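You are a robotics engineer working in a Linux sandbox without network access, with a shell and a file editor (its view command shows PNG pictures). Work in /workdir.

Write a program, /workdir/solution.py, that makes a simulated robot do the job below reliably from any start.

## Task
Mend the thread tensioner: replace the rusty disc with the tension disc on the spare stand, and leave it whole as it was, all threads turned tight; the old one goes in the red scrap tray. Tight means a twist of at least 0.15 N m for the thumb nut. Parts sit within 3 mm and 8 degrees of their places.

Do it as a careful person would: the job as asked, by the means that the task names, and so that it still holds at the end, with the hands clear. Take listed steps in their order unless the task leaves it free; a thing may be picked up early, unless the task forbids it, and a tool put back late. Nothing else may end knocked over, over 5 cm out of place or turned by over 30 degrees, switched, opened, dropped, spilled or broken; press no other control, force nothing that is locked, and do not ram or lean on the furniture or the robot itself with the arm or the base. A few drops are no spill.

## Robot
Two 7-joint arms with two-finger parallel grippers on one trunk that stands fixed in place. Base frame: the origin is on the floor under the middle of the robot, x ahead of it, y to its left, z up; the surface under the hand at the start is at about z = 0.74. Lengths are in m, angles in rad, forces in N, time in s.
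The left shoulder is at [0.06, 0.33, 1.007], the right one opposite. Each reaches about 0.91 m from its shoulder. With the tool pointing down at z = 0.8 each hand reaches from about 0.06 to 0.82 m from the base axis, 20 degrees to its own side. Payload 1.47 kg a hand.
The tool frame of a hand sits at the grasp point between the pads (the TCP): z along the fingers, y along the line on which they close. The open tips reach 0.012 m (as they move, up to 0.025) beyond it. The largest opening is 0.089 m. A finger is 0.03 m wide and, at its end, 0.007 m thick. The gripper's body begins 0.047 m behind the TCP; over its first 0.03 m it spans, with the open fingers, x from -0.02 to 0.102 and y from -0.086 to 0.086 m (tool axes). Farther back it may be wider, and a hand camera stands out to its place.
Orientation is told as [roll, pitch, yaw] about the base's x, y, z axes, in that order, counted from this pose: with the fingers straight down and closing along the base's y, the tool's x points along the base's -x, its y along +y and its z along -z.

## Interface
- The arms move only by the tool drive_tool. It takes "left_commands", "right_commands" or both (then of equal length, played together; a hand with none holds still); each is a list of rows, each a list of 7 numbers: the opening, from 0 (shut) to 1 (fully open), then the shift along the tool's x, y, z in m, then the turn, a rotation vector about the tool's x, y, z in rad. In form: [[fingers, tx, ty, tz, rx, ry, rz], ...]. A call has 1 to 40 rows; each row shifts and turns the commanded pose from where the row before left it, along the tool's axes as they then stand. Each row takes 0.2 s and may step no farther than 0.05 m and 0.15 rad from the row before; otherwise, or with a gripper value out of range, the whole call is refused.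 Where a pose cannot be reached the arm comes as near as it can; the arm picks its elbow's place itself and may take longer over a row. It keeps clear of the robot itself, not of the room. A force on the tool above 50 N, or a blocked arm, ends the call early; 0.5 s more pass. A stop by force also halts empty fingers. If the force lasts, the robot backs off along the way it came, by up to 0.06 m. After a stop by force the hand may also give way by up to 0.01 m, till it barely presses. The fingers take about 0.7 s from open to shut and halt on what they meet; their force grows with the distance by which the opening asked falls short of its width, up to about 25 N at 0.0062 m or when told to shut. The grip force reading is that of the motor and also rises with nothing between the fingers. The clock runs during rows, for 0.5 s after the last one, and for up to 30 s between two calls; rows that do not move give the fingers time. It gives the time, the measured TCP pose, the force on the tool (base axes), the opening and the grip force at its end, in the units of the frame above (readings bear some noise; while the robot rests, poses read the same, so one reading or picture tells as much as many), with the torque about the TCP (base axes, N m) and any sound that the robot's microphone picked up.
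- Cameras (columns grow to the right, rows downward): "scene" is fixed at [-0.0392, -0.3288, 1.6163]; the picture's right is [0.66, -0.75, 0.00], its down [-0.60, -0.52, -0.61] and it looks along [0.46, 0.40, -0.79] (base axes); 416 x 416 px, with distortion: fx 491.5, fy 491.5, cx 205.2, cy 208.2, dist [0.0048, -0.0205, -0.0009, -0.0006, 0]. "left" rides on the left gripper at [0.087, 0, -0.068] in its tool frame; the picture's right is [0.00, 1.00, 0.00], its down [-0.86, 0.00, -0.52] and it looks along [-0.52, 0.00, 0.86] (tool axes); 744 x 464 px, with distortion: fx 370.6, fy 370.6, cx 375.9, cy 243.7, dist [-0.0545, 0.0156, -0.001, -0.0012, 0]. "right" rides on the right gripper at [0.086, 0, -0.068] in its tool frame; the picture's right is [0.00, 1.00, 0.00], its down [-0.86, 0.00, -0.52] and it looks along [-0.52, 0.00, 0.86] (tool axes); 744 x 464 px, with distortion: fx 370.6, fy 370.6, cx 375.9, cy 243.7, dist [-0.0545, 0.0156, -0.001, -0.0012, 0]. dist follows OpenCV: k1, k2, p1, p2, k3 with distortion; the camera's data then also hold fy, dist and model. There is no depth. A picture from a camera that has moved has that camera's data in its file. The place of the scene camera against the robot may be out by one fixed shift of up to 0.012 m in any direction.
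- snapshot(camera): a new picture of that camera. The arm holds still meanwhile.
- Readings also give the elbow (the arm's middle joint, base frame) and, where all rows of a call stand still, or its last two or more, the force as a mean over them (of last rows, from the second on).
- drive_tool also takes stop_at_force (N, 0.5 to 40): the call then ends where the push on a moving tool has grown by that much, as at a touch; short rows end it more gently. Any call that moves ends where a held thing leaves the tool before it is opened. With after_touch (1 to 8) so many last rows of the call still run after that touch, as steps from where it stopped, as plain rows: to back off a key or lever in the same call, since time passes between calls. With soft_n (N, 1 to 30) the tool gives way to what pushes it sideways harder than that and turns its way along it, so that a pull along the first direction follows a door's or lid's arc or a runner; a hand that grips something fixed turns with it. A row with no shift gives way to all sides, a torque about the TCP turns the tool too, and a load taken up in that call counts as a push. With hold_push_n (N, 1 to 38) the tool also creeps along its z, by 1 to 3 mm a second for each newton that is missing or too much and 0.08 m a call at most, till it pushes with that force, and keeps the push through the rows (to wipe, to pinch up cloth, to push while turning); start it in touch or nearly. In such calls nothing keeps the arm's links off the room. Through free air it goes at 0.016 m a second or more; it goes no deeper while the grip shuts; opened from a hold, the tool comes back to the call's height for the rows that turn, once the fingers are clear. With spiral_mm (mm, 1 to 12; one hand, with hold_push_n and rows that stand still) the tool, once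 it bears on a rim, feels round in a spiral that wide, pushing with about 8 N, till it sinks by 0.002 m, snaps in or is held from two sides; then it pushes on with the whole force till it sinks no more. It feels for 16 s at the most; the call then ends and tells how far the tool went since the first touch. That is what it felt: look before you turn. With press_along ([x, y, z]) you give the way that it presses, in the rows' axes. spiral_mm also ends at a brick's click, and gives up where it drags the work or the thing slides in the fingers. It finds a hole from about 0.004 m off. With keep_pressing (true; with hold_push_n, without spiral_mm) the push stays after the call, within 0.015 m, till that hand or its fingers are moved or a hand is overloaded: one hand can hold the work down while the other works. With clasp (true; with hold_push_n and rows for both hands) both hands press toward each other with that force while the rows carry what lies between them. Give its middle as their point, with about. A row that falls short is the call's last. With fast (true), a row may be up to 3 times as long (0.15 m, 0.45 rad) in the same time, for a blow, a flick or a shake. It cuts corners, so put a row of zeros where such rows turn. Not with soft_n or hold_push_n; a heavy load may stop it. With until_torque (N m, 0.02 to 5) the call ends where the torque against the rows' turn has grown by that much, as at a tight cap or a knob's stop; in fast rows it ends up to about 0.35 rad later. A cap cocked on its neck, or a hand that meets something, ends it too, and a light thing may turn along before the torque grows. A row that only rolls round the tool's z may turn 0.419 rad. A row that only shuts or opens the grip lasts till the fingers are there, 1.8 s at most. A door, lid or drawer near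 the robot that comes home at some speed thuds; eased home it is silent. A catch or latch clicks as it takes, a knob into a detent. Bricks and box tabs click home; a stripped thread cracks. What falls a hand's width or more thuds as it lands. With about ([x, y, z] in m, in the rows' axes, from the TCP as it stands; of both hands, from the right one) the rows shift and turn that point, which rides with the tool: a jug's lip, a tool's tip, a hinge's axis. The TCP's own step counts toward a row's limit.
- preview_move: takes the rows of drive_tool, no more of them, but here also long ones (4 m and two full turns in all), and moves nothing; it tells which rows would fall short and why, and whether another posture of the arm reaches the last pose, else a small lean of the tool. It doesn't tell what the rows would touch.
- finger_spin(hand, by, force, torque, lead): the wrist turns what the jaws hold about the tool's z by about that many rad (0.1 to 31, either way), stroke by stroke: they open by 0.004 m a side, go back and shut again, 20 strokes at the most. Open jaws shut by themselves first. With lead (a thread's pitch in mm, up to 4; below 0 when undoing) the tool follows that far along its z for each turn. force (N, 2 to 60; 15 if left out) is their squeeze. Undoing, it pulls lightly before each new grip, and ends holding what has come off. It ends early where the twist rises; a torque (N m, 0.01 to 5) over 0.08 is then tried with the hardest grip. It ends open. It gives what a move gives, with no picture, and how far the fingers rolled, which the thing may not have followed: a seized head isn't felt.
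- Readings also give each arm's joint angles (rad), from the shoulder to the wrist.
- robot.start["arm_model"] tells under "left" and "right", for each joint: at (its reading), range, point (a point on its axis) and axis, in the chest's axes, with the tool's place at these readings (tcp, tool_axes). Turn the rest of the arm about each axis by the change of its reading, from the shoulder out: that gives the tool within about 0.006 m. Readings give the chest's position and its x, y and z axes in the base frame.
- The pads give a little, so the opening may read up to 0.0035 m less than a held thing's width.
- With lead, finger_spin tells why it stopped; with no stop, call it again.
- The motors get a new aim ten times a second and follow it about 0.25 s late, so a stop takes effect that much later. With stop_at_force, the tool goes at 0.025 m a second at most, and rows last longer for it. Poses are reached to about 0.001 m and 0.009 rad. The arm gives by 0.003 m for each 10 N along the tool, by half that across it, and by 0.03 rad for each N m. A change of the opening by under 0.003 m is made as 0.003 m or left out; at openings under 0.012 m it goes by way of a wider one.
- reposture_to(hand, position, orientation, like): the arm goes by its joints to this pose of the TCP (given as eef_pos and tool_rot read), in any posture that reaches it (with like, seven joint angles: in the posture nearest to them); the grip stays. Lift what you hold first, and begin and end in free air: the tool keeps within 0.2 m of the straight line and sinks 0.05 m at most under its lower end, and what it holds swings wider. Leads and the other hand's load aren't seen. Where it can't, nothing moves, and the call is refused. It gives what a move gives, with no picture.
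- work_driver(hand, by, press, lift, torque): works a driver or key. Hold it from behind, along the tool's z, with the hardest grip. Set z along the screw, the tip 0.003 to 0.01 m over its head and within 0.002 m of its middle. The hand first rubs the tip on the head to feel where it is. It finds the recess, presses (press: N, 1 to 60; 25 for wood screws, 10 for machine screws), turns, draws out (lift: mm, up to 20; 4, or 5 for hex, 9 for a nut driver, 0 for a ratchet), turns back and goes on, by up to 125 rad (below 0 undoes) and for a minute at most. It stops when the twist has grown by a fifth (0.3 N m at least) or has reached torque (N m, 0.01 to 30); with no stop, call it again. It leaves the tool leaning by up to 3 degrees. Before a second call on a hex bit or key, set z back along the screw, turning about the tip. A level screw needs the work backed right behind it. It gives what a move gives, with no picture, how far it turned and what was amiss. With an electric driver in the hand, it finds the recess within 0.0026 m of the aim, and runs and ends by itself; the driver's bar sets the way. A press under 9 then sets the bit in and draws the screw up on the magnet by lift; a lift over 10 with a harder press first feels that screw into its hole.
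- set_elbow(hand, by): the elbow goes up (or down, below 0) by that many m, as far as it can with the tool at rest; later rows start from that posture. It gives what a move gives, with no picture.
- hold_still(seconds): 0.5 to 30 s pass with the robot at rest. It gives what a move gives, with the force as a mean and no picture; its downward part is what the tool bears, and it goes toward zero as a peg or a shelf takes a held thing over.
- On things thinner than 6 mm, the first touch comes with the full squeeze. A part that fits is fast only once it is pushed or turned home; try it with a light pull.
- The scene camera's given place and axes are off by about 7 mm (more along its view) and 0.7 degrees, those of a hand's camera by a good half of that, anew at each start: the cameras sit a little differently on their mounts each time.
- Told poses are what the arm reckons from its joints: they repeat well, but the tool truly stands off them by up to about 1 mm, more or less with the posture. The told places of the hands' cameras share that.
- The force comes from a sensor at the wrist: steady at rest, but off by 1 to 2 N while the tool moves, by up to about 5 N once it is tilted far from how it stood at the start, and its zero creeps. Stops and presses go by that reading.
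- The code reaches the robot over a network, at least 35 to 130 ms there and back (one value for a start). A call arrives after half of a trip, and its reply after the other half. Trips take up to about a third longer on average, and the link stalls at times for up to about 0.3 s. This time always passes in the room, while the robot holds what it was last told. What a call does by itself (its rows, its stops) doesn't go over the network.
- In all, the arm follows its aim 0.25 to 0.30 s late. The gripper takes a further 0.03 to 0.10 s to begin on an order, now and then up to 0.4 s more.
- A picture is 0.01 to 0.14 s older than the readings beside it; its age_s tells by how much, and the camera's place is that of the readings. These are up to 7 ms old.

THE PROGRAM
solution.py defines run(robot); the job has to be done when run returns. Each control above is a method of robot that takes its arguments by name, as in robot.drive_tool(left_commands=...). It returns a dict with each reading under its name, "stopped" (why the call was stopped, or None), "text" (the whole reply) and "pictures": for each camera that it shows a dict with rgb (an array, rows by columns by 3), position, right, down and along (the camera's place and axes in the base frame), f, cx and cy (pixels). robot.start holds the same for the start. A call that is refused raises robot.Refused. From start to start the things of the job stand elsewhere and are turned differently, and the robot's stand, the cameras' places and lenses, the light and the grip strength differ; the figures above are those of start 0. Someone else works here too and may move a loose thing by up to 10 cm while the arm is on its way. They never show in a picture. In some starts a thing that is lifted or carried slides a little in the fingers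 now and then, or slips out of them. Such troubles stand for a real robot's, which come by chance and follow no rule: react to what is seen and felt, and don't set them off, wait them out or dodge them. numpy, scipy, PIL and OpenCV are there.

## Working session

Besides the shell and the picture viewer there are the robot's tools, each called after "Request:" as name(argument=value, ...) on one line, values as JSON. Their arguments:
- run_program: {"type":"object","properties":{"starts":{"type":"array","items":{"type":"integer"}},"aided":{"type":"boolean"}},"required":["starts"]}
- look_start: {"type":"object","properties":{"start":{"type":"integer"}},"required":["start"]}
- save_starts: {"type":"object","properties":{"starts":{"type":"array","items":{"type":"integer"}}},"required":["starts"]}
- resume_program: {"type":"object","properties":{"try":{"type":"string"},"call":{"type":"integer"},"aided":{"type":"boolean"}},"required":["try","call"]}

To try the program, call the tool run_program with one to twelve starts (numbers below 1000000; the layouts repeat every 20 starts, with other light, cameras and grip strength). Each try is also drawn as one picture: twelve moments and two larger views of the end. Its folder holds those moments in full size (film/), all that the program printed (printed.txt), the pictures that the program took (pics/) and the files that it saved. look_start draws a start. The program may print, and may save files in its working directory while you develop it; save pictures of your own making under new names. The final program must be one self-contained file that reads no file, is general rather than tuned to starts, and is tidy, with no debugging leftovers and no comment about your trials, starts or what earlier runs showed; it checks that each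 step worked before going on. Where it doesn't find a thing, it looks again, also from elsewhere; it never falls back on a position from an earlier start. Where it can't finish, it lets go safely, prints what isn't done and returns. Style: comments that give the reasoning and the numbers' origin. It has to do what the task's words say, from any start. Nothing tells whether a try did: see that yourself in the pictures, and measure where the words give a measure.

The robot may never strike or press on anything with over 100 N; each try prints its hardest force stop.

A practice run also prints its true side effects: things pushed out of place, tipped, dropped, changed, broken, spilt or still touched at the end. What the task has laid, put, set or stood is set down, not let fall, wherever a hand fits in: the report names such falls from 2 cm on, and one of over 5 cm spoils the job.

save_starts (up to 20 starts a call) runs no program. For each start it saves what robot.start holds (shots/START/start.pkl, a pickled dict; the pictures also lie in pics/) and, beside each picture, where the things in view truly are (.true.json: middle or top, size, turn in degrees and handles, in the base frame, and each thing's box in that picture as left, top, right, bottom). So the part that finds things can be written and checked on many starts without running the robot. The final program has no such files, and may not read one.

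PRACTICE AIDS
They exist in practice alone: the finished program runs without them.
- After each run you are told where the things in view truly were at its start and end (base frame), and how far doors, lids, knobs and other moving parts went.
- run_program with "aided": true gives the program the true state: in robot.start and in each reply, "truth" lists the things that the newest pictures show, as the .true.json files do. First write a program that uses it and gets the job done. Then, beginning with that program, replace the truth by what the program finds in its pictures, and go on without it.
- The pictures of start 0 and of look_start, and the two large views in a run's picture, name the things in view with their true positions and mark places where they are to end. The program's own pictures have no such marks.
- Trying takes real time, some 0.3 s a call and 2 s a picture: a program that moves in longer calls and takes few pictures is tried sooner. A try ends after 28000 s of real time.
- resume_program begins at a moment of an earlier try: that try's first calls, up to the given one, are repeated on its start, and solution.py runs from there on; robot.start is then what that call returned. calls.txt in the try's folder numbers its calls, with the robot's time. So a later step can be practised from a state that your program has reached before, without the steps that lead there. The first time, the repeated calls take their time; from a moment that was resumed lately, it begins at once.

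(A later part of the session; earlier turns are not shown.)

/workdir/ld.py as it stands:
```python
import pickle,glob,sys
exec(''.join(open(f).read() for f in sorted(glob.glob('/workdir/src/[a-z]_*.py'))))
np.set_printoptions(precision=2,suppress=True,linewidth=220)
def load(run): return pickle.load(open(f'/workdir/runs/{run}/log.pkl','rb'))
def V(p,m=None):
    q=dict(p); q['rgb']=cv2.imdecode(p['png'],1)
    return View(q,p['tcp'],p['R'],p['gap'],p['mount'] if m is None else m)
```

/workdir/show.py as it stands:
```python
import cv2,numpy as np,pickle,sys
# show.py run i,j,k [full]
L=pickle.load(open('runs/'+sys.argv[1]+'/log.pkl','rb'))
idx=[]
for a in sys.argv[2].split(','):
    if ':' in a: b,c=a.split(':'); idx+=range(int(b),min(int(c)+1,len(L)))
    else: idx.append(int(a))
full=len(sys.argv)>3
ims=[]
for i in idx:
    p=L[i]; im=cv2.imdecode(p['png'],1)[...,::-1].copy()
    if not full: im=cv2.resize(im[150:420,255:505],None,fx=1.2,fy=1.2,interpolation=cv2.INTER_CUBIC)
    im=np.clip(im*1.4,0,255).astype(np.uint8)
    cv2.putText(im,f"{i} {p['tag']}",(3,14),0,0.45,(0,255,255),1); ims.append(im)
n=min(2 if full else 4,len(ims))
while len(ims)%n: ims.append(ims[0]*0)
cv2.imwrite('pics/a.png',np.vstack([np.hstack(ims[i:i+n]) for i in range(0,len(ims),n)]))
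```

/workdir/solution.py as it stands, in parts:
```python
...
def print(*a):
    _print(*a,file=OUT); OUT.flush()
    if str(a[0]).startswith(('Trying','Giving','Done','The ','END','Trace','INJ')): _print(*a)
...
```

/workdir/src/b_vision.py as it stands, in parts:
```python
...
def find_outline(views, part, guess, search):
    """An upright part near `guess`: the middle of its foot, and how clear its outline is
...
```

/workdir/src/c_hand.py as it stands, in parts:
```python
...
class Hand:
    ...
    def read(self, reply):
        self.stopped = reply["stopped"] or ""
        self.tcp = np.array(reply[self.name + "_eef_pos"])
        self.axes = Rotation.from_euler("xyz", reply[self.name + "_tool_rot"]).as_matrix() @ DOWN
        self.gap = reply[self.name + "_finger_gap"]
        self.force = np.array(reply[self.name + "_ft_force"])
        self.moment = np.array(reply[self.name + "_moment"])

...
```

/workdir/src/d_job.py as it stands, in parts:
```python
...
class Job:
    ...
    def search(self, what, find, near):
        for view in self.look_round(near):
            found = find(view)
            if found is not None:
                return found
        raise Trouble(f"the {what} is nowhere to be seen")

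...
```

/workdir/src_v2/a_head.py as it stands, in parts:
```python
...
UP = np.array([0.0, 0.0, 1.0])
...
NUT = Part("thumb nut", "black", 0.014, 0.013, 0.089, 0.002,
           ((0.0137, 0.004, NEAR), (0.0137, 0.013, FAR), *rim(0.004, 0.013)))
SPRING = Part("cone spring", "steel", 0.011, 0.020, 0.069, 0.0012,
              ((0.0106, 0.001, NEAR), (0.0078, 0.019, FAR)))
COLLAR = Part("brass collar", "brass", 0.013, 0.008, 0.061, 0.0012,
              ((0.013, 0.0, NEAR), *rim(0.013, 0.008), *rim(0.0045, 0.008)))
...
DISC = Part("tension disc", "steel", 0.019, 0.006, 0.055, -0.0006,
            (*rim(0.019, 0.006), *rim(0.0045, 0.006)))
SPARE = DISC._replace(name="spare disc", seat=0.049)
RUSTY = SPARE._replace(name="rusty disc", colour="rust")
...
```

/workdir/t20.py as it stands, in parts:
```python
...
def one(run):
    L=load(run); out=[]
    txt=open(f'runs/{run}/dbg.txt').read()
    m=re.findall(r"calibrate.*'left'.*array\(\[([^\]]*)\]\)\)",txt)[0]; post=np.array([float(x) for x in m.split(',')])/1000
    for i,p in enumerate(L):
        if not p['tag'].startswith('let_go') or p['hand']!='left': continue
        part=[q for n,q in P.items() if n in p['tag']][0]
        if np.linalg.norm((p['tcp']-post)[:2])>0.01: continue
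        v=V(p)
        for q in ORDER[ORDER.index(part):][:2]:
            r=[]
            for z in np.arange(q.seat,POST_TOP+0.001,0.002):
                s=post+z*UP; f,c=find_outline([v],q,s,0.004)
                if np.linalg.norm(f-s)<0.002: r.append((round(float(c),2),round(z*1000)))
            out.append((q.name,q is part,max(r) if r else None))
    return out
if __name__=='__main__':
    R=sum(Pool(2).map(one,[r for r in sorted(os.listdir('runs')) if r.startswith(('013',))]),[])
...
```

```bash
cd /workdir; grep -n -A200 "put_on_post thumb" runs/014_start12/dbg.txt | sed 's/   TWIST Mz [-0-9.]* //; s/turned //' | awk '{ if (NF<=3 && $0 !~ /[a-z]/) {sub(/^[0-9]+-/,""); printf "%s| ", $0} else print "\n" $0}' | cut -c1-900; grep -A60 "take_from_post rusty" runs/014_start18/dbg.txt | cut -c1-230 | head -36
```

```text
115:put_on_post thumb nut  t=600

116-        #70 check_grasp outline [-0.3 -0.6] 0.63 ('true-seen', array([1. , 0.3, 0.3]), 'tilt', 0)

117-    check_grasp thumb nut  (array([-0.4, -0. , 26.6]), 0.0281)

118-      lower False [-0.1  0.4  0. ] [ 0.2 -0.5  0.1]

119-      lower True [0.5 0.2 4.4] [ 0.4 -0.6  0.3]

120-  spin  (array([430.4, 160.1, 860.7]), 0.042, 16.057, '')

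121-  spin  (array([429.8, 160.2, 858.4]), 0.0415, 15.708, '')

122-  spin  (array([430.2, 160.2, 857.9]), 0.0425, 6.318, 'the twist at the wrist rose to the torque asked for')
-0.15 0.001 | 0.06 0.000 | 0.18 0.004 | 0.06 0.005 | 0.07 0.005 | 0.27 0.006 | 0.25 0.005 | 0.08 0.003 | 0.27 0.005 | 0.03 0.006 | 0.3 0.005 | 0.19 0.005 | 0.18 0.004 | 0.0 0.005 | 0.29 0.005 | 0.15 0.004 | 0.17 0.005 | 0.03 0.003 | 0.06 0.006 | 0.0 0.005 | 0.13 0.005 | 0.35 0.006 | 0.31 0.005 | 0.35 0.003 | 0.08 0.005 | 0.3 0.005 | 0.28 0.006 | 0.1 0.005 | 0.32 0.005 | 0.08 0.006 | 0.33 0.003 | -0.02 0.010 | 
155-  is_tight thumb nut  False

156-  spin  (array([430.5, 159.8, 858.4]), 0.0415, 5.952, 'the twist at the wrist rose to the torque asked for')
0.16 -0.002 | 0.25 -0.002 | 0.09 0.002 | 0.27 0.004 | 0.18 0.008 | 0.17 0.004 | 0.29 0.004 | 0.06 0.007 | 0.32 0.003 | 0.29 0.003 | 0.36 0.009 | 0.1 0.004 | 0.22 0.003 | 0.38 0.009 | 0.11 0.005 | 0.32 0.004 | 0.21 0.004 | 0.35 0.005 | 0.14 0.010 | 0.14 0.002 | 0.33 0.005 | 0.02 0.003 | 0.31 0.006 | 0.28 0.005 | 0.07 0.005 | 0.26 0.006 | 0.32 0.005 | 0.31 0.005 | 0.02 0.003 | 0.3 0.007 | 0.17 0.006 | -0.02 0.008 | 
189-  is_tight thumb nut  False

190-  spin  (array([429.6, 160.5, 858. ]), 0.0415, 3.072, 'the twist at the wrist rose to the torque asked for')
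0.1 0.000 | -0.02 -0.001 | 0.13 0.002 | 0.22 0.001 | 0.3 0.009 | 0.27 0.003 | 0.16 0.002 | 0.23 0.010 | 0.12 0.002 | 0.3 0.009 | 0.17 0.004 | 0.22 0.001 | 0.31 0.009 | 0.19 0.004 | 0.26 0.009 | 0.11 0.003 | 0.23 0.002 | 0.32 0.008 | 0.13 0.004 | 0.29 0.004 | 0.32 0.008 | 0.23 0.003 | 0.19 0.004 | 0.19 0.009 | 0.24 0.003 | 0.26 0.002 | 0.33 0.011 | 0.11 0.001 | 0.18 0.004 | 0.17 0.010 | 0.14 0.002 | -0.01 0.009 | 
223-  is_tight thumb nut  False

224-  spin  (array([430.2, 159.5, 858.3]), 0.0425, 0.262, 'the twist at the wrist rose to the torque asked for')
0.04 -0.000 | 0.28 0.001 | 0.19 0.004 | 0.08 0.001 | 0.29 0.009 | 0.25 0.004 | 0.33 0.002 | 0.29 0.008 | 0.23 0.003 | 0.29 0.010 | 0.23 0.003 | 0.2 0.002 | 0.24 0.006 | 0.21 0.002 | 0.36 0.010 | 0.27 0.001 | 0.32 0.009 | 0.25 0.001 | 0.31 0.007 | 0.23 0.005 | 0.35 0.007 | 0.26 0.004 | 0.36 0.007 | 0.26 0.004 | 0.21 0.000 | 0.22 0.010 | 0.3 0.009 | 0.19 0.001 | 0.23 0.004 | 0.25 0.007 | 0.23 0.004 | -0.02 0.000 | 
257-  is_tight thumb nut  False

258:  !! put_on_post thumb nut  Trouble the thumb nut won't come tight

259-Giving up: the thumb nut won't come tight. Not done: refit the thumb nut.

260-END t=1073 pics=71
take_from_post rusty disc  t=439
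        #55 check_grasp outline [0.3 0.1] 0.60 ('true-seen', array([-0.1,  0.2,  0.7]), 'tilt', 1)
    check_grasp rusty disc  (array([ 0.9, -0. , 23.9]), 0.0368)
put_in_tray rusty disc  t=454
      HEARD ['heard: thud'] 456.5
  !! put_in_tray rusty disc  Lost it slipped out of the fingers
Trying again: it slipped out of the fingers.
retrieve rusty disc  t=456
  find_stray rusty disc  ('#57', array([ 428.1, -161.5,  755.6]), [0.43, -0.161, 0.747])
  size_up rusty disc  (array([ 428.1, -161.5,  740.6]), array([ 430.3, -160.8,  745.1]), np.float64(0.66), {'name': 'rusty disc', 'centre': [0.43, -0.161, 0.747], 'size': [0.038, 0.038, 0.006], 'yaw': -138.0, 'tilt': 0, 'foot_top_
  roomiest_twist rusty disc  0.8999999999999999
      lower True [-0.1  0.7 14.2] [-0.5  0.2 -0.1]
    !! take rusty disc  Lost something is in the way of the rusty disc
  !! retrieve rusty disc  Lost something is in the way of the rusty disc
Trying again: something is in the way of the rusty disc.
retrieve rusty disc  t=490
  find_stray rusty disc  ('#61', array([ 429. , -160.8,  755.6]), [0.431, -0.16, 0.747])
  size_up rusty disc  (array([ 429. , -160.8,  740.6]), array([ 431.9, -160.4,  743.6]), np.float64(0.67), {'name': 'rusty disc', 'centre': [0.431, -0.16, 0.747], 'size': [0.038, 0.038, 0.006], 'yaw': -138.0, 'tilt': 0, 'foot_top_
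  roomiest_twist rusty disc  0.8999999999999999
      lower True [ 0.1  0.2 15.8] [-0.4  0.4  0.1]
    !! take rusty disc  Lost something is in the way of the rusty disc
  !! retrieve rusty disc  Lost something is in the way of the rusty disc
Trying again: something is in the way of the rusty disc.
retrieve rusty disc  t=526
  find_stray rusty disc  ('#65', array([ 431.6, -160.8,  755.6]), [0.432, -0.16, 0.747])
  size_up rusty disc  (array([ 431.6, -160.8,  740.6]), array([ 432.5, -159.8,  745.1]), np.float64(0.66), {'name': 'rusty disc', 'centre': [0.432, -0.16, 0.747], 'size': [0.038, 0.038, 0.006], 'yaw': -138.0, 'tilt': 0, 'foot_top_
  roomiest_twist rusty disc  0.8999999999999999
      lower True [-0.1  0.7 13.6] [-0.6  0.3 -0.2]
    !! take rusty disc  Lost something is in the way of the rusty disc
  !! retrieve rusty disc  Lost something is in the way of the rusty disc
Trying again: something is in the way of the rusty disc.
retrieve rusty disc  t=560
  find_stray rusty disc  ('#69', array([ 431.9, -161.9,  755.6]), [0.433, -0.159, 0.747])
  size_up rusty disc  (array([ 431.9, -161.9,  740.6]), array([ 433.6, -159. ,  745.1]), np.float64(0.66), {'name': 'rusty disc', 'centre': [0.433, -0.159, 0.747], 'size': [0.038, 0.038, 0.006], 'yaw': -138.0, 'tilt': 0, 'foot_top
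  roomiest_twist rusty disc  0.8999999999999999
      lower True [ 0.5 -0.1 13.5] [-0.6  0.2  0.1]
```

```bash
cd /workdir && grep -B8 -A14 "Trying" runs/014_start16/dbg.txt | cut -c1-230; grep -B5 -A12 "Trying" runs/014_start11/dbg.txt | cut -c1-230
```

```text
    check_grasp thumb nut  (array([ 1.3, -0. , 26.4]), 0.0267)
      lower False [-0.8  0.2 -0.3] [-0.2 -0.2 -0.2]
      lower True [-0.6 -0.1 10.7] [ 0.  -0.3 -0.3]
    feel_for_hole  (array([574.6, 244.7, 784.3]), ['the left tool went since the first touch: [0.0012, 0.0043, -0.0052]'])
      lower True [-0.4 -0.1 -0.9] [ 0.1 -0.3  1.1]
      #24 let_go outline [-4.5  1.5] 0.51 ('true-seen', array([1.8, 0.7, 0.6]), 'tilt', 0)
    !! let_go thumb nut  Lost the thumb nut hasn't stayed in its place
  !! put_on_board thumb nut  Lost the thumb nut hasn't stayed in its place
Trying again: the thumb nut hasn't stayed in its place.
retrieve thumb nut  t=302
  find_stray thumb nut  ('#26', array([583.2, 244. , 763.1]), [0.572, 0.243, 0.768])
  size_up thumb nut  (array([583.2, 244. , 741.1]), array([573.6, 243.4, 762.1]), np.float64(0.54), {'name': 'thumb nut', 'centre': [0.572, 0.243, 0.768], 'size': [0.028, 0.028, 0.013], 'yaw': 116.0, 'tilt': 0, 'foot_top_z': [0.76
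  roomiest_twist thumb nut  0.7999999999999999
        #29 check_grasp outline [0.3 0.2] 0.64 ('true-seen', array([0.9, 0.1, 2.2]), 'tilt', 0)
    check_grasp thumb nut  (array([ 1.2,  0. , 27.7]), 0.0275)
put_on_board thumb nut  t=344
      #30 pin [1.6 3.1] 0.85
      #31 pin [-0.5 -0.2] 0.84
        #32 check_grasp outline [ 0.3 -1.1] 0.58 ('true-seen', array([0.6, 1.5, 2. ]), 'tilt', 0)
    check_grasp thumb nut  (array([ 1.5,  0. , 27.7]), 0.0275)
      lower False [-0.2 -0.6 -0.2] [-0.3 -0.3  0.1]
      lower True [ 0.5 -0.7  4.8] [ 0.1  0.1 -0.1]
      #33 let_go outline [-1.  -0.6] 0.48 ('true-seen', array([0.4, 0.7, 0.6]), 'tilt', 0)
--
    check_grasp tension disc  (array([-0.1,  0. , 24. ]), 0.0377)
put_on_board tension disc  t=441
      #45 pin [-0.8  3.7] 0.82
      #46 pin [-0.2  0. ] 0.75
        #47 check_grasp outline [ 0.5 -0.9] 0.30 ('true-seen', array([0. , 0.9, 0.9]), 'tilt', 0)
      !! check_grasp tension disc  Lost the tension disc has slid in the fingers
    !! slip_over tension disc  Lost the tension disc has slid in the fingers
  !! put_on_board tension disc  Lost the tension disc has slid in the fingers
Trying again: the tension disc has slid in the fingers.
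retrieve tension disc  t=447
  lay_aside tension disc  t=449
        lower True [-0.1  0.1  7.9] [ 0.3 -0.4  0.1]
    touch_down tension disc  0.9997690877384668
  size_up tension disc  (array([420.6,  59.8, 741.1]), array([420.8,  59.3, 742.6]), np.float64(0.82), {'name': 'tension disc', 'centre': [0.42, 0.06, 0.743], 'size': [0.038, 0.038, 0.006], 'yaw': -96.0, 'tilt': 0, 'foot_top_z': [
  roomiest_twist tension disc  0.8999999999999999
    !! take tension disc  Lost it slipped out of the fingers
  !! retrieve tension disc  Lost it slipped out of the fingers
Trying again: it slipped out of the fingers.
retrieve tension disc  t=501
  find_stray tension disc  ('#51', array([426.6,  40.6, 756.1]), [0.426, 0.041, 0.743])
  size_up tension disc  (array([426.6,  40.6, 741.1]), array([427.6,  41. , 741.1]), np.float64(0.82), {'name': 'tension disc', 'centre': [0.426, 0.041, 0.743], 'size': [0.038, 0.038, 0.006], 'yaw': -93.0, 'tilt': 0, 'foot_top_z':
  roomiest_twist tension disc  0.8999999999999999
        #54 check_grasp outline [ 1.4 -0.7] 0.58 ('true-seen', array([-0.6,  0.7,  2. ]), 'tilt', 0)
    check_grasp tension disc  (array([ 2. ,  0. , 24.3]), 0.0368)
put_on_board tension disc  t=546
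      #55 pin [0.2 0.4] 0.81
      #56 pin [-0.1 -0.2] 0.75
        #57 check_grasp outline [ 0.7 -1.3] 0.34 ('true-seen', array([-1.3,  1.7,  2.8]), 'tilt', 0)
    check_grasp tension disc  (array([ 2.7,  0. , 24.3]), 0.0368)
      lower False [-0.  -0.4 -0.2] [ 0.  -0.1 -0.3]
      lower True [-0.1 -0.5 10.9] [-0.1 -0.3 -0.8]
    feel_for_hole  (array([578.5, 386.9, 784. ]), ['the left tool went since the first touch: [0.0032, 0.0018, -0.0033]'])
      lower False [ 0.1 -0.1  0.7] [-3.6  2.7  9.3]
      #58 let_go outline [-4.1 -2.1] 0.73 ('true-seen', array([0.3, 0.4, 1.1]), 'tilt', 0)
    !! let_go tension disc  Lost the tension disc hasn't stayed in its place
  !! put_on_board tension disc  Lost the tension disc hasn't stayed in its place
Trying again: the tension disc hasn't stayed in its place.
retrieve tension disc  t=584
  find_stray tension disc  ('#60', array([587.5, 384.5, 756.1]), [0.577, 0.385, 0.764])
  size_up tension disc  (array([587.5, 384.5, 741.1]), array([577.3, 385. , 762.1]), np.float64(0.74), {'name': 'tension disc', 'centre': [0.577, 0.385, 0.764], 'size': [0.038, 0.038, 0.006], 'yaw': -49.0, 'tilt': 0, 'foot_top_z':
  roomiest_twist tension disc  2.3
        #63 check_grasp outline [ 1. -0.] 0.53 ('true-seen', array([-1.7,  1.2,  1.8]), 'tilt', 0)
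    check_grasp tension disc  (array([ 1. , -0. , 23.3]), 0.0377)
put_on_board tension disc  t=625
      #64 pin [3.6 2.1] 0.81
      #65 pin [-0.7 -0.1] 0.75
        #66 check_grasp outline [ 0.7 -1.1] 0.33 ('true-seen', array([-0.8,  1.3,  2.4]), 'tilt', 0)
    check_grasp tension disc  (array([ 1.7, -0. , 23.3]), 0.0377)
      lower False [ 0.6  0.4 -0.4] [ 0.  -0.4 -0.5]
      lower True [ 0.5 -0.   4.8] [-0.2 -0.4  0.2]
      #67 let_go outline [-1.5 -0.4] 0.71 ('true-seen', array([0.1, 0.5, 1.1]), 'tilt', 0)
put_on_post cone spring  t=540
        #63 check_grasp outline [ 3.  -0.4] 0.37 ('true-seen', array([-2.5,  0.1,  4.3]), 'tilt', 0)
      !! check_grasp cone spring  Lost the cone spring has slid in the fingers
    !! slip_over cone spring  Lost the cone spring has slid in the fingers
  !! put_on_post cone spring  Lost the cone spring has slid in the fingers
Trying again: the cone spring has slid in the fingers.
retrieve cone spring  t=543
  lay_aside cone spring  t=545
        lower True [ 0.2 -0.2 11.9] [-0.3  0.3 -0.3]
    touch_down cone spring  4.899442411411492
  size_up cone spring  (array([319.9, 210.2, 740.3]), array([319.9, 209.4, 741.8]), np.float64(0.74), {'name': 'cone spring', 'centre': [0.32, 0.21, 0.75], 'size': [0.022, 0.022, 0.02], 'yaw': -86.0, 'tilt': 0, 'foot_top_z': [0.74
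  roomiest_twist cone spring  0.8999999999999999
        #66 check_grasp outline [1.4 0. ] 0.39 ('true-seen', array([-1. ,  0. ,  2.8]), 'tilt', 0)
    check_grasp cone spring  (array([ 1.6,  0. , 26.6]), 0.0184)
put_on_post cone spring  t=590
        #67 check_grasp outline [-0.   0.1] 0.52 ('true-seen', array([-0.9,  0. ,  3.1]), 'tilt', 0)
    check_grasp cone spring  (array([ 1.6,  0. , 26.6]), 0.0184)
      lower False [-0.  -0.  -0.2] [-0.6  0.  -0.4]
```

```bash
cd /workdir && head -24 runs/014_start16/dbg.txt | cut -c1-200; grep -h "true-seen" runs/014_start16/dbg.txt | sed -n '20,60p' | cut -c1-120 | awk '{$1=$1};1' | sed "s/('true-seen', array(//" | head -30; python3 show.py 014_start16 22,23,47,57; grep -n "finger_spin" runs/014_start12/calls.txt; cat exp.py | head -30
```

```text
      lower True [ 0.2 -0.2 13.1] [0.  0.1 0.6]
  feel_post  [-0.6  0.8  1.1]
calibrate  ('left', array([-3.1, -1. ,  7.2,  4.8, -1.3, 10.9]), array([530.6,  59.8, 741.1]))
survey peg board [574.1 238.2 741.1]
survey scrap tray [ 402.8 -100.3  741.1]
survey spare stand [623.6 -85.  741.1]
take_from_post thumb nut  t=80
  spin  (array([530.7,  59.7, 860.5]), 0.0415, -17.977, '')
  spin  (array([531.,  60., 864.]), 0.0412, -15.882, '')
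  spin  (array([531. ,  59.2, 870.6]), 0.0267, -5.934, 'it has come off its thread and is still held')
    #19 take_from_post outline [-1.1 -0.3] 0.62 ('true-seen', array([1.7, 0. , 1.6]), 'tilt', 0)
      #20 check_grasp outline [0.1 0.5] 0.64 ('true-seen', array([ 0.5, -0.9,  2.1]), 'tilt', 0)
  check_grasp thumb nut  (array([ 1.1, -0. , 26.4]), 0.0267)
put_on_board thumb nut  t=260
      #21 pin [-2.5  1.3] 0.87
      #22 pin [-0.   0.2] 0.82
        #23 check_grasp outline [ 0.3 -1.1] 0.58 ('true-seen', array([0. , 1.5, 2.5]), 'tilt', 1)
    check_grasp thumb nut  (array([ 1.3, -0. , 26.4]), 0.0267)
      lower False [-0.8  0.2 -0.3] [-0.2 -0.2 -0.2]
      lower True [-0.6 -0.1 10.7] [ 0.  -0.3 -0.3]
    feel_for_hole  (array([574.6, 244.7, 784.3]), ['the left tool went since the first touch: [0.0012, 0.0043, -0.0052]'])
      lower True [-0.4 -0.1 -0.9] [ 0.1 -0.3  1.1]
      #24 let_go outline [-4.5  1.5] 0.51 ('true-seen', array([1.8, 0.7, 0.6]), 'tilt', 0)
    !! let_go thumb nut  Lost the thumb nut hasn't stayed in its place
#66 check_grasp outline [ 0.7 -1.1] 0.33 [-0.8, 1.3, 2.4]), 'tilt', 0)
#67 let_go outline [-1.5 -0.4] 0.71 [0.1, 0.5, 1.1]), 'tilt', 0)
#68 check_grasp outline [-0.3 -0.2] 0.57 [0.2, 0.8, 1.6]), 'tilt', 0)
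#70 check_grasp outline [ 1.1 -0.8] 0.53 [0.2, 1.2, 1.2]), 'tilt', 1)
#71 let_go outline [-1.9 -0.6] 0.65 [0.9, 0.3, 1.1]), 'tilt', 0)
#88 visit outline [1.3 2.5] 0.87 [ 0.6, -0. , 0.2]), 'tilt', 0)
#89 visit outline [ 0.4 -0. ] 0.89 [ 0.2, -0. , 0.2]), 'tilt', 0)
#90 check_grasp outline [-1.4 0.1] 0.77 [ 1.2, 0.2, -0.2]), 'tilt', 0)
#91 check_grasp outline [0.1 0.2] 0.76 [ 0.7, -0.5, 0.5]), 'tilt', 0)
#92 let_go outline [-0.8 -1. ] 0.51 [0.8, 0.1, 0.2]), 'tilt', 0)
#93 visit outline [-1.3 -0.5] 0.69 [-0.1, 0.6, 1.1]), 'tilt', 0)
#94 visit outline [-0.3 -0.1] 0.68 [0.3, 0.7, 1.1]), 'tilt', 0)
#95 check_grasp outline [ 1.3 -0.7] 0.48 [-0.3, 1.2, 1.6]), 'tilt', 0)
#96 check_grasp outline [-1. -0.3] 0.50 [0.8, 0.9, 1.2]), 'tilt', 0)
#97 let_go outline [-0.6 -0.8] 0.43 [1.5, 0.2, 1.1]), 'tilt', 0)
#98 visit outline [-3.4 -0.6] 0.67 [1.1, 1.3, 1.1]), 'tilt', 0)
#99 visit outline [0. 0.1] 0.60 [1. , 1.2, 1.1]), 'tilt', 0)
#100 check_grasp outline [-0.3 -0.6] 0.55 [0.8, 0.4, 1.3]), 'tilt', 0)
#101 check_grasp outline [-0.1 -0.3] 0.57 [1.4, 1. , 1.3]), 'tilt', 0)
#102 let_go outline [-0.3 -0.4] 0.42 [ 1.1, -0.1, 1.1]), 'tilt', 0)
#103 visit outline [-4.5 -0.9] 0.73 [1.1, 1.4, 1.1]), 'tilt', 0)
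#104 visit outline [0.3 0.2] 0.74 [0.7, 1.2, 1.1]), 'tilt', 0)
#105 check_grasp outline [-0.5 -0.8] 0.69 [1.6, 1.4, 0.9]), 'tilt', 0)
#106 check_grasp outline [-0.2 -0.3] 0.57 [1.6, 0.6, 1.2]), 'tilt', 0)
#107 let_go outline [ 0.3 -1.1] 0.43 [1.5, 1. , 1.1]), 'tilt', 0)
#108 visit outline [-3. 1.] 0.53 [1. , 0.5, 1.6]), 'tilt', 0)
#109 visit outline [-0.1 -0.3] 0.57 [1.1, 0.8, 1.6]), 'tilt', 0)
#110 check_grasp outline [ 0.8 -0.5] 0.61 [0.8, 1. , 1. ]), 'tilt', 0)
#111 check_grasp outline [-0.6 -0.4] 0.72 [0.4, 0.9, 1.7]), 'tilt', 0)
67:67 162.2 s finger_spin
70:70 235.9 s finger_spin
77:77 273.0 s finger_spin
289:289 670.5 s finger_spin
296:296 736.9 s finger_spin
298:298 781.9 s finger_spin
336:336 878.7 s finger_spin
371:371 955.4 s finger_spin
411:411 1017.8 s finger_spin
def touch(L,Q,z,tag):
    L.go(Q+(z+0.035)*Z,g=0.05); L.grip(0.05)
    L.go(Q+(z+0.02)*Z,step=0.001,stop_at_force=3)
    print('touch',tag,round((L.p[2]-tip(L['finger_gap'])-Q[2])*1000,2),L['ft_force'])
    L.go(Q+0.885*Z)
def run(robot):
    L=Arm(robot,'left');Rr=Arm(robot,'right')
    T=things(robot)
    P=T['thumb nut']*[1,1,0]
    Rr.jump(np.array([0.35,-0.45,1.0]),rot(0,0,-1.2))
    P=calibrate(L,P)
    hop=lambda Q,z=0.89,k=0.9:L.jump(Q+z*Z,rot(0,0,L.yaw(Q,k)))
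    p=P+(0.831+tip(0.028))*Z
    L.go(P+0.875*Z,g=0.45)
    for k in [0.9,2.47,4.04,0.9]:
        L.go(p,rot(0,0,L.yaw(P,k)),g=0.45); settle(L,p)
        L.r=robot.hold_still(seconds=1); f0=np.array(L['ft_force'])
        L.grip(0); L.r=robot.hold_still(seconds=1)
        print('centre',k,L.R.T@(L.p-p)*1000,L.R.T@(L['ft_force']-f0),L['tool_rot']); L.grip(0.45)
    L.grip(0)
    for i in range(4):
        L.r=robot.finger_spin(hand='left',by=-31,force=20,lead=-1.25); L.show('spin'); print(extra(L.r))
        if L['finger_gap']<0.03: break
    L.sync(); L.g=0
    L.go(L.cp+0.02*Z,step=0.004); L.snap('held_nut')
    off=np.array([0,0,0.002+tip(0.028)])
    Q=P+[0,0.25,0]+PEG[1]*[1,1,0]
    hop(Q); L.go(Q+0.82*Z); v=View(L.snap('peg'),L.mount)
    c,sc=spot(v,Q+0.767*Z,0.003,0.005,ring=1.8); print('peg',(c-Q)*1000,sc); Q=c-0.767*Z
    place(L,Q,'nut',0.761,0.768,off,0.83); L.go(L.cp*[1,1,0]+0.89*Z)
```

View /workdir/pics/a.png

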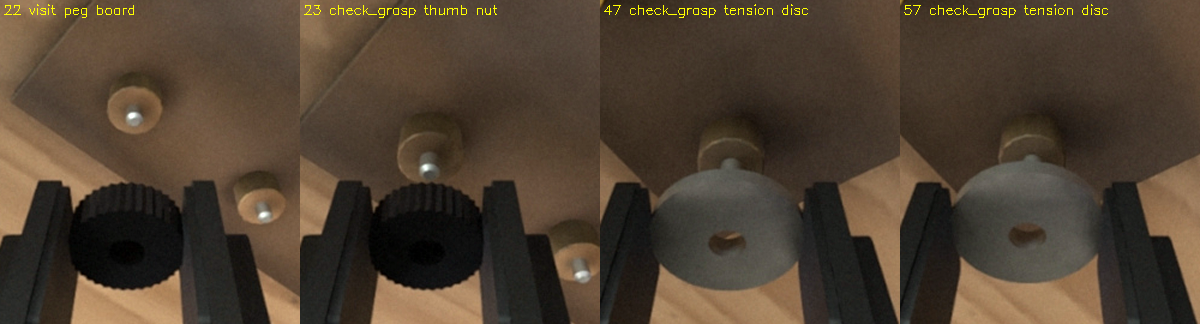

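```bash
cd /workdir && cat > e2.py <<'E'
import numpy as np
def yaw(robot):
    r=robot.snapshot(camera='left')
    return [(t['yaw'],t['centre'][2]) for t in r['truth'] if t['name']=='thumb nut'], [t for t in r['truth'] if 'centre' not in t]
def run(robot):
    print(robot.start['text'][:1500]); print(yaw(robot))
    Z=[0,0,0,0,0,0,0]
    r=robot.drive_tool(left_commands=[Z,Z]); print('grip',r['left_moment'],r['left_finger_gap'],r['left_grip_force'],yaw(robot)[0])
    for k in range(14):
        ms=[]
        for j in range(5):
            r=robot.drive_tool(left_commands=[[0,0,0,0,0,0,0.01]]*4+[Z]*2); ms.append(r['left_moment'][2])
            if 'heard' in r['text'] or r['stopped']: print(r['stopped'],[l for l in r['text'].split('\n') if 'heard' in l])
        hs=[robot.hold_still(seconds=s)['left_moment'][2] for s in (0.5,1,2)]
        print(k,round(np.degrees(r['left_tool_rot'][2]),1),ms,hs,r['left_ft_force'],r['left_finger_gap'],yaw(robot)[0])
E
cp e2.py solution.py
```

```text
(no output)
```

Request:
resume_program(try="014_start12", call=299, aided=true)

```text
start 12: the program ran to its end; ended at 997 s after 129 calls; force stops 0; side effects: tn nut is still touched; picture: runs/015_start12/film.png
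truly, at the start (base frame, m): tension disc middle [0.493, -0.044, 0.764], turned -100.0 degrees; tension disc middle [0.43, 0.16, 0.798], turned -90.0 degrees; brass collar middle [0.43, 0.16, 0.805], turned -90.0 degrees; cone spring middle [0.43, 0.16, 0.819], turned -90.0 degrees; thumb nut middle [0.43, 0.16, 0.835], turned -90.0 degrees; rusty disc middle [0.43, 0.16, 0.792], turned -90.0 degrees; red scrap tray top [0.304, -0.084, 0.744], turned -74.0 degrees; spare stand middle [0.483, -0.043, 0.754], turned -100.0 degrees; scrap tray middle [0.304, -0.084, 0.755], turned -74.0 degrees; peg board middle [0.43, 0.41, 0.754], turned -90.0 degrees; leaflet middle [0.702, 0.222, 0.873], turned -93.0 degrees
truly, at the end (base frame, m): tension disc middle [0.431, 0.16, 0.792], turned -84.0 degrees; tension disc middle [0.431, 0.159, 0.798], turned -90.0 degrees; brass collar middle [0.429, 0.159, 0.805], turned -91.0 degrees; cone spring middle [0.43, 0.16, 0.819], turned -88.0 degrees; thumb nut middle [0.43, 0.16, 0.835], turned 50.0 degrees; rusty disc middle [0.306, -0.083, 0.747], turned -124.0 degrees; red scrap tray top [0.304, -0.084, 0.744], turned -74.0 degrees; spare stand middle [0.483, -0.043, 0.754], turned -100.0 degrees; leaflet middle [0.702, 0.222, 0.873], turned -93.0 degrees; peg board middle [0.43, 0.41, 0.754], turned -90.0 degrees; scrap tray middle [0.304, -0.084, 0.755], turned -74.0 degrees
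t: 783.0
left_eef_pos: [0.4301, 0.1599, 0.8578]
left_tool_rot: [-0.004, 0.0, 3.061]
left_ft_force: [0.0, -0.7, -0.5]
left_moment: [0.12, 0.0, -0.02]
left_finger_gap: 0.0425
left_grip_force: 0.0
left_joint angles: [0.215, -0.038, 0.216, 2.428, 0.009, 0.754, 0.344]
left_elbow: [0.0959, 0.3102, 1.3022]
right_eef_pos: [0.2998, -0.5205, 1.0194]
right_tool_rot: [-0.002, 0.0, -1.573]
right_ft_force: [0.2, -0.2, -0.1]
right_moment: [0.02, 0.03, 0.0]
right_finger_gap: 0.0888
right_grip_force: 0.0
right_joint angles: [-0.613, -0.593, -0.047, 2.423, -0.028, 1.314, -2.213]
right_elbow: [-0.04, -0.2631, 1.2789]
left joints allow a turn about the tool's z of: [3.316, -2.618]
chest position: [-0.0, -0.0, 1.0072]
chest axes: [[1.0, 0.0, 0.0], [0.0, 1.0, 0.0], [0.0, 0.0, 1.0]]
([(71.0, 0.835)], [{'name': 'red scrap tray', 'top': [0.304, -0.084, 0.744], 'size': [0.12, 0.1], 'yaw': -74.0}])
grip [-0.03, -0.03, -0.07] 0.0271 27.5 [(71.0, 0.835)]
0 164.5 [0.29, 0.27, 0.35, 0.18, 0.39] [0.19, -0.02, 0.29] [-0.2, -0.7, -0.3] 0.0276 [(63.0, 0.835)]
1 153.2 [0.27, 0.31, 0.12, 0.17, 0.25] [0.01, 0.07, -0.07] [0.0, 0.0, 0.2] 0.0281 [(61.0, 0.835)]
2 141.3 [0.13, 0.23, 0.15, 0.15, 0.02] [0.0, -0.04, 0.05] [-0.2, -1.0, -0.2] 0.0276 [(61.0, 0.835)]
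3 130.5 [-0.07, 0.17, 0.22, 0.23, 0.31] [0.19, 0.05, 0.18] [-0.5, -0.5, 0.3] 0.0276 [(59.0, 0.835)]
4 118.8 [0.21, 0.29, 0.18, 0.13, 0.18] [0.07, 0.16, 0.14] [0.0, -0.2, -0.3] 0.0281 [(58.0, 0.835)]
5 107.3 [0.11, 0.22, 0.19, -0.01, 0.01] [-0.05, -0.04, -0.09] [-0.3, -0.4, -0.3] 0.0276 [(57.0, 0.835)]
6 96.3 [-0.03, 0.06, 0.25, 0.37, 0.38] [0.28, 0.23, 0.2] [-0.9, 0.0, 0.7] 0.0276 [(56.0, 0.835)]
7 84.5 [0.25, 0.27, 0.28, 0.19, 0.21] [0.15, 0.11, 0.08] [0.9, -0.9, -0.2] 0.0281 [(55.0, 0.835)]
8 72.9 [0.15, 0.16, 0.17, 0.1, 0.04] [0.02, 0.0, -0.06] [0.9, -0.7, -0.2] 0.0271 [(54.0, 0.835)]
9 62.2 [0.06, 0.24, 0.33, 0.35, 0.31] [0.26, 0.21, 0.17] [0.1, -0.7, -0.3] 0.0276 [(53.0, 0.835)]
10 50.6 [0.19, 0.21, 0.16, 0.16, 0.22] [0.19, 0.1, -0.06] [1.8, 0.8, 0.0] 0.0281 [(52.0, 0.835)]
11 38.8 [0.11, 0.09, 0.07, 0.04, 0.14] [0.08, -0.06, 0.01] [1.0, -0.9, -0.3] 0.0271 [(52.0, 0.835)]
12 27.7 [0.22, 0.28, 0.16, 0.24, 0.36] [0.3, 0.08, 0.2] [-0.2, -0.1, -0.1] 0.0276 [(50.0, 0.835)]
13 16.4 [0.15, 0.14, 0.13, 0.21, 0.18] [0.04, 0.08, 0.08] [0.0, -0.5, -0.7] 0.0281 [(50.0, 0.835)]
```

```bash
cd /workdir && cat > e2.py <<'E'
import numpy as np
def yaw(robot):
    r=robot.snapshot(camera='left')
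    return [int(t['yaw']) for t in r['truth'] if t['name']=='thumb nut'][0]
def turn(robot,a,n,rep=3):
    Z=[0,0,0,0,0,0,0]; out=[]
    for k in range(n):
        ms=[robot.drive_tool(left_commands=[[0,0,0,0,0,0,a/rep/2]]*2)['left_moment'][2] for _ in range(rep)]
        r=robot.hold_still(seconds=0.5)
        out.append('%.1f/%d:%s'%(np.degrees(r['left_tool_rot'][2]),yaw(robot),','.join('%d'%round(m*100) for m in ms)))
    print('  '.join(out))
def run(robot):
    Z=[0,0,0,0,0,0,0]
    r=robot.drive_tool(left_commands=[Z,Z]); print('grip',r['left_moment'],r['left_finger_gap'],yaw(robot))
    turn(robot,-0.035,22)
    turn(robot,0.035,30)
E
cp e2.py solution.py
```

```text
(no output)
```

Request:
resume_program(try="014_start12", call=299, aided=true)

```text
start 12: the program ran to its end; ended at 1021 s after 262 calls; force stops 0; side effects: tn nut is still touched; picture: runs/016_start12/film.png
truly, at the start (base frame, m): tension disc middle [0.493, -0.044, 0.764], turned -100.0 degrees; tension disc middle [0.43, 0.16, 0.798], turned -90.0 degrees; brass collar middle [0.43, 0.16, 0.805], turned -90.0 degrees; cone spring middle [0.43, 0.16, 0.819], turned -90.0 degrees; thumb nut middle [0.43, 0.16, 0.835], turned -90.0 degrees; rusty disc middle [0.43, 0.16, 0.792], turned -90.0 degrees; red scrap tray top [0.304, -0.084, 0.744], turned -74.0 degrees; spare stand middle [0.483, -0.043, 0.754], turned -100.0 degrees; scrap tray middle [0.304, -0.084, 0.755], turned -74.0 degrees; peg board middle [0.43, 0.41, 0.754], turned -90.0 degrees; leaflet middle [0.702, 0.222, 0.873], turned -93.0 degrees
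truly, at the end (base frame, m): tension disc middle [0.431, 0.16, 0.792], turned -84.0 degrees; tension disc middle [0.431, 0.159, 0.798], turned -89.0 degrees; brass collar middle [0.429, 0.159, 0.805], turned -90.0 degrees; cone spring middle [0.429, 0.16, 0.819], turned -87.0 degrees; thumb nut middle [0.43, 0.16, 0.835], turned 62.0 degrees; rusty disc middle [0.306, -0.083, 0.747], turned -124.0 degrees; red scrap tray top [0.304, -0.084, 0.744], turned -74.0 degrees; spare stand middle [0.483, -0.043, 0.754], turned -100.0 degrees; leaflet middle [0.702, 0.222, 0.873], turned -93.0 degrees; peg board middle [0.43, 0.41, 0.754], turned -90.0 degrees; scrap tray middle [0.304, -0.084, 0.755], turned -74.0 degrees
grip [0.08, 0.0, -0.15] 0.0271 71
177.1/72:-23,-16,-24  179.4/74:-14,-26,-21  -179.0/76:-19,-24,-18  -176.7/78:-12,-22,-19  -174.6/80:-12,-22,-16  -172.8/81:-11,-20,-17  -170.8/83:-17,-17,-15  -168.9/85:-16,-4,-10  -166.8/87:-5,-15,-12  -164.9/89:-14,1,-11  -162.9/91:-5,-11,-13  -160.8/93:1,-12,-5  -159.1/95:-5,-2,-5  -157.0/97:-10,-7,-8  -155.2/99:-5,-7,-6  -153.0/101:-6,-7,-8  -151.2/103:-6,-6,-5  -149.1/105:-7,-6,-4  -147.3/107:-5,-7,-6  -145.1/109:-6,-3,-5  -143.3/111:-5,-4,-6  -141.0/113:-5,-6,-4
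-142.8/112:0,2,2  -145.0/109:3,4,-1  -146.8/108:-1,4,3  -149.0/105:5,5,4  -150.6/104:4,4,1  -152.8/102:5,5,-1  -154.8/100:5,4,3  -156.6/98:4,5,3  -158.7/96:3,6,-4  -160.7/94:8,2,8  -162.7/92:2,0,7  -164.8/90:4,11,1  -166.6/88:8,13,11  -168.6/87:3,13,0  -170.5/85:16,-1,16  -172.7/83:15,5,16  -174.5/81:18,16,-4  -176.4/79:21,10,15  -178.4/77:16,15,7  179.6/76:20,23,24  177.5/74:-1,10,28  175.8/72:9,24,22  173.7/71:25,25,7  171.8/69:34,9,28  169.6/67:30,18,14  167.7/66:34,29,33  165.8/64:39,40,40  163.8/63:34,43,28  162.0/62:26,43,37  159.9/62:22,39,32
```

```bash
cd /workdir && for r in runs/014_*; do grep TWIST $r/dbg.txt | head -31 | awk '{printf "%d ", $4*100} END{print ""}'; done; cat > t21.py <<'E'
from ld import *
import os,re
from multiprocessing import Pool
P={p.name:p for p in (NUT,SPRING,COLLAR,DISC,SPARE,RUSTY)}
def one(run):
    L=load(run); out=[]
    txt=open(f'runs/{run}/dbg.txt').read().split('\n'); g=None
    for l in txt:
        m=re.search(r"#(\d+) check_grasp outline \[ *([-\d.]+) +([-\d.]+) *\] ([\d.]+) \('true-seen', array\(\[([^\]]*)\]",l)
        if not m: continue
        i=int(m[1]); p=L[i]; part=[q for n,q in P.items() if n in p['tag']][0]
        ts=[t for t in p['truth'] if t['name']==part.name.replace('spare','tension')]
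        t=min(ts,key=lambda t:np.linalg.norm(np.array(t['centre'])-p['tcp']))
        d=np.array([float(x) for x in m[5].split(',')])/1000
        held=np.array(t['centre'])-part.height/2*UP-p['R']@d-p['R']@np.array([float(m[2]),float(m[3]),0])/1000
        v=V(p)
        s=[find_outline([v],part,held+z*UP,0.007)[1] for z in (-0.004,0,0.004)]
        out.append((part.name,run[4:],i,float(m[2]),round(d[2]*1000,1),*[round(float(x),2) for x in s]))
    return out
if __name__=='__main__':
    R=sum(Pool(2).map(one,[r for r in sorted(os.listdir('runs')) if r.startswith(('013','014'))]),[])
    print(len(R))
    for x in sorted(R,key=lambda x:x[6]-max(x[5],x[7]))[:14]: print(x)
    print('low'); 
    for x in sorted(R,key=lambda x:x[6])[:8]: print(x)
    print('off'); 
    for x in sorted(R,key=lambda x:-abs(x[3]))[:10]: print(x)
E
python3 t21.py
```

```text
-6 -8 10 24 17 14 26 25 13 15 14 19 27 17 16 22 30 26 26 12 22 20 17 25 20 26 25 14 16 23 26 
-15 6 18 6 7 27 25 8 27 3 30 19 18 0 28 15 17 3 6 0 13 35 31 35 8 30 28 10 32 8 33 
-3 -1 25 23 9 20 8 14 14 12 12 23 27 33 25 25 10 16 20 19 17 25 20 30 10 22 28 38 25 26 22 
-1 15 9 16 19 20 18 19 13 28 23 24 22 18 24 18 33 20 21 12 20 23 22 11 28 18 21 36 24 20 30 
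-2 21 23 7 14 21 14 21 26 10 20 16 13 17 16 30 21 23 26 25 25 14 32 22 19 11 24 20 27 27 39 
1 13 7 18 14 11 17 10 16 18 24 14 17 17 16 25 17 24 9 27 17 11 28 28 14 9 16 33 12 19 25 

-2 -6 11 10 22 11 20 12 23 24 15 23 22 6 14 25 8 18 18 17 28 14 18 22 15 22 16 28 28 22 21 
291
('cone spring', 'start11', 63, 3.0, np.float64(4.3), 0.64, 0.36, 0.33)
('thumb nut', 'start1', 14, -2.6, np.float64(-4.1), 0.27, 0.44, 0.7)
('cone spring', 'start3', 20, -0.2, np.float64(4.8), 0.48, 0.26, 0.25)
('cone spring', 'start11', 66, 1.4, np.float64(2.8), 0.57, 0.38, 0.37)
('cone spring', 'start11', 68, 0.2, np.float64(2.9), 0.63, 0.47, 0.34)
('cone spring', 'start11', 67, -0.0, np.float64(3.1), 0.61, 0.52, 0.4)
('tension disc', 'start16', 47, 0.5, np.float64(0.9), 0.32, 0.29, 0.37)
('tension disc', 'start16', 57, 0.7, np.float64(2.8), 0.36, 0.33, 0.4)
('tension disc', 'start16', 66, 0.7, np.float64(2.4), 0.32, 0.33, 0.37)
('thumb nut', 'start1', 11, -0.8, np.float64(-1.5), 0.5, 0.76, 0.78)
('cone spring', 'start19', 78, 0.5, np.float64(0.8), 0.63, 0.61, 0.38)
('cone spring', 'start19', 25, -0.3, np.float64(1.0), 0.6, 0.59, 0.38)
('thumb nut', 'start13', 15, 0.5, np.float64(-0.2), 0.33, 0.58, 0.57)
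('thumb nut', 'start17', 83, -0.5, np.float64(0.9), 0.38, 0.54, 0.53)
low
('cone spring', 'start3', 20, -0.2, np.float64(4.8), 0.48, 0.26, 0.25)
('tension disc', 'start16', 47, 0.5, np.float64(0.9), 0.32, 0.29, 0.37)
('tension disc', 'start16', 57, 0.7, np.float64(2.8), 0.36, 0.33, 0.4)
('tension disc', 'start16', 66, 0.7, np.float64(2.4), 0.32, 0.33, 0.37)
('cone spring', 'start11', 63, 3.0, np.float64(4.3), 0.64, 0.36, 0.33)
('cone spring', 'start11', 66, 1.4, np.float64(2.8), 0.57, 0.38, 0.37)
('tension disc', 'start13', 30, 0.2, np.float64(0.8), 0.35, 0.42, 0.38)
('thumb nut', 'start1', 14, -2.6, np.float64(-4.1), 0.27, 0.44, 0.7)
off
('cone spring', 'start11', 63, 3.0, np.float64(4.3), 0.64, 0.36, 0.33)
('thumb nut', 'start13', 12, -2.7, np.float64(-0.6), 0.47, 0.67, 0.62)
('thumb nut', 'start1', 14, -2.6, np.float64(-4.1), 0.27, 0.44, 0.7)
('rusty disc', 'start7', 33, -2.2, np.float64(-0.6), 0.45, 0.58, 0.5)
('thumb nut', 'start9', 12, -1.7, np.float64(-1.7), 0.6, 0.74, 0.7)
('spare disc', 'start9', 43, 1.5, np.float64(0.2), 0.39, 0.47, 0.4)
('tension disc', 'start1', 26, 1.4, np.float64(1.0), 0.45, 0.59, 0.48)
('tension disc', 'start2', 27, 1.4, np.float64(1.0), 0.43, 0.54, 0.44)
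('cone spring', 'start11', 66, 1.4, np.float64(2.8), 0.57, 0.38, 0.37)
('tension disc', 'start16', 54, 1.4, np.float64(2.0), 0.54, 0.58, 0.53)
```

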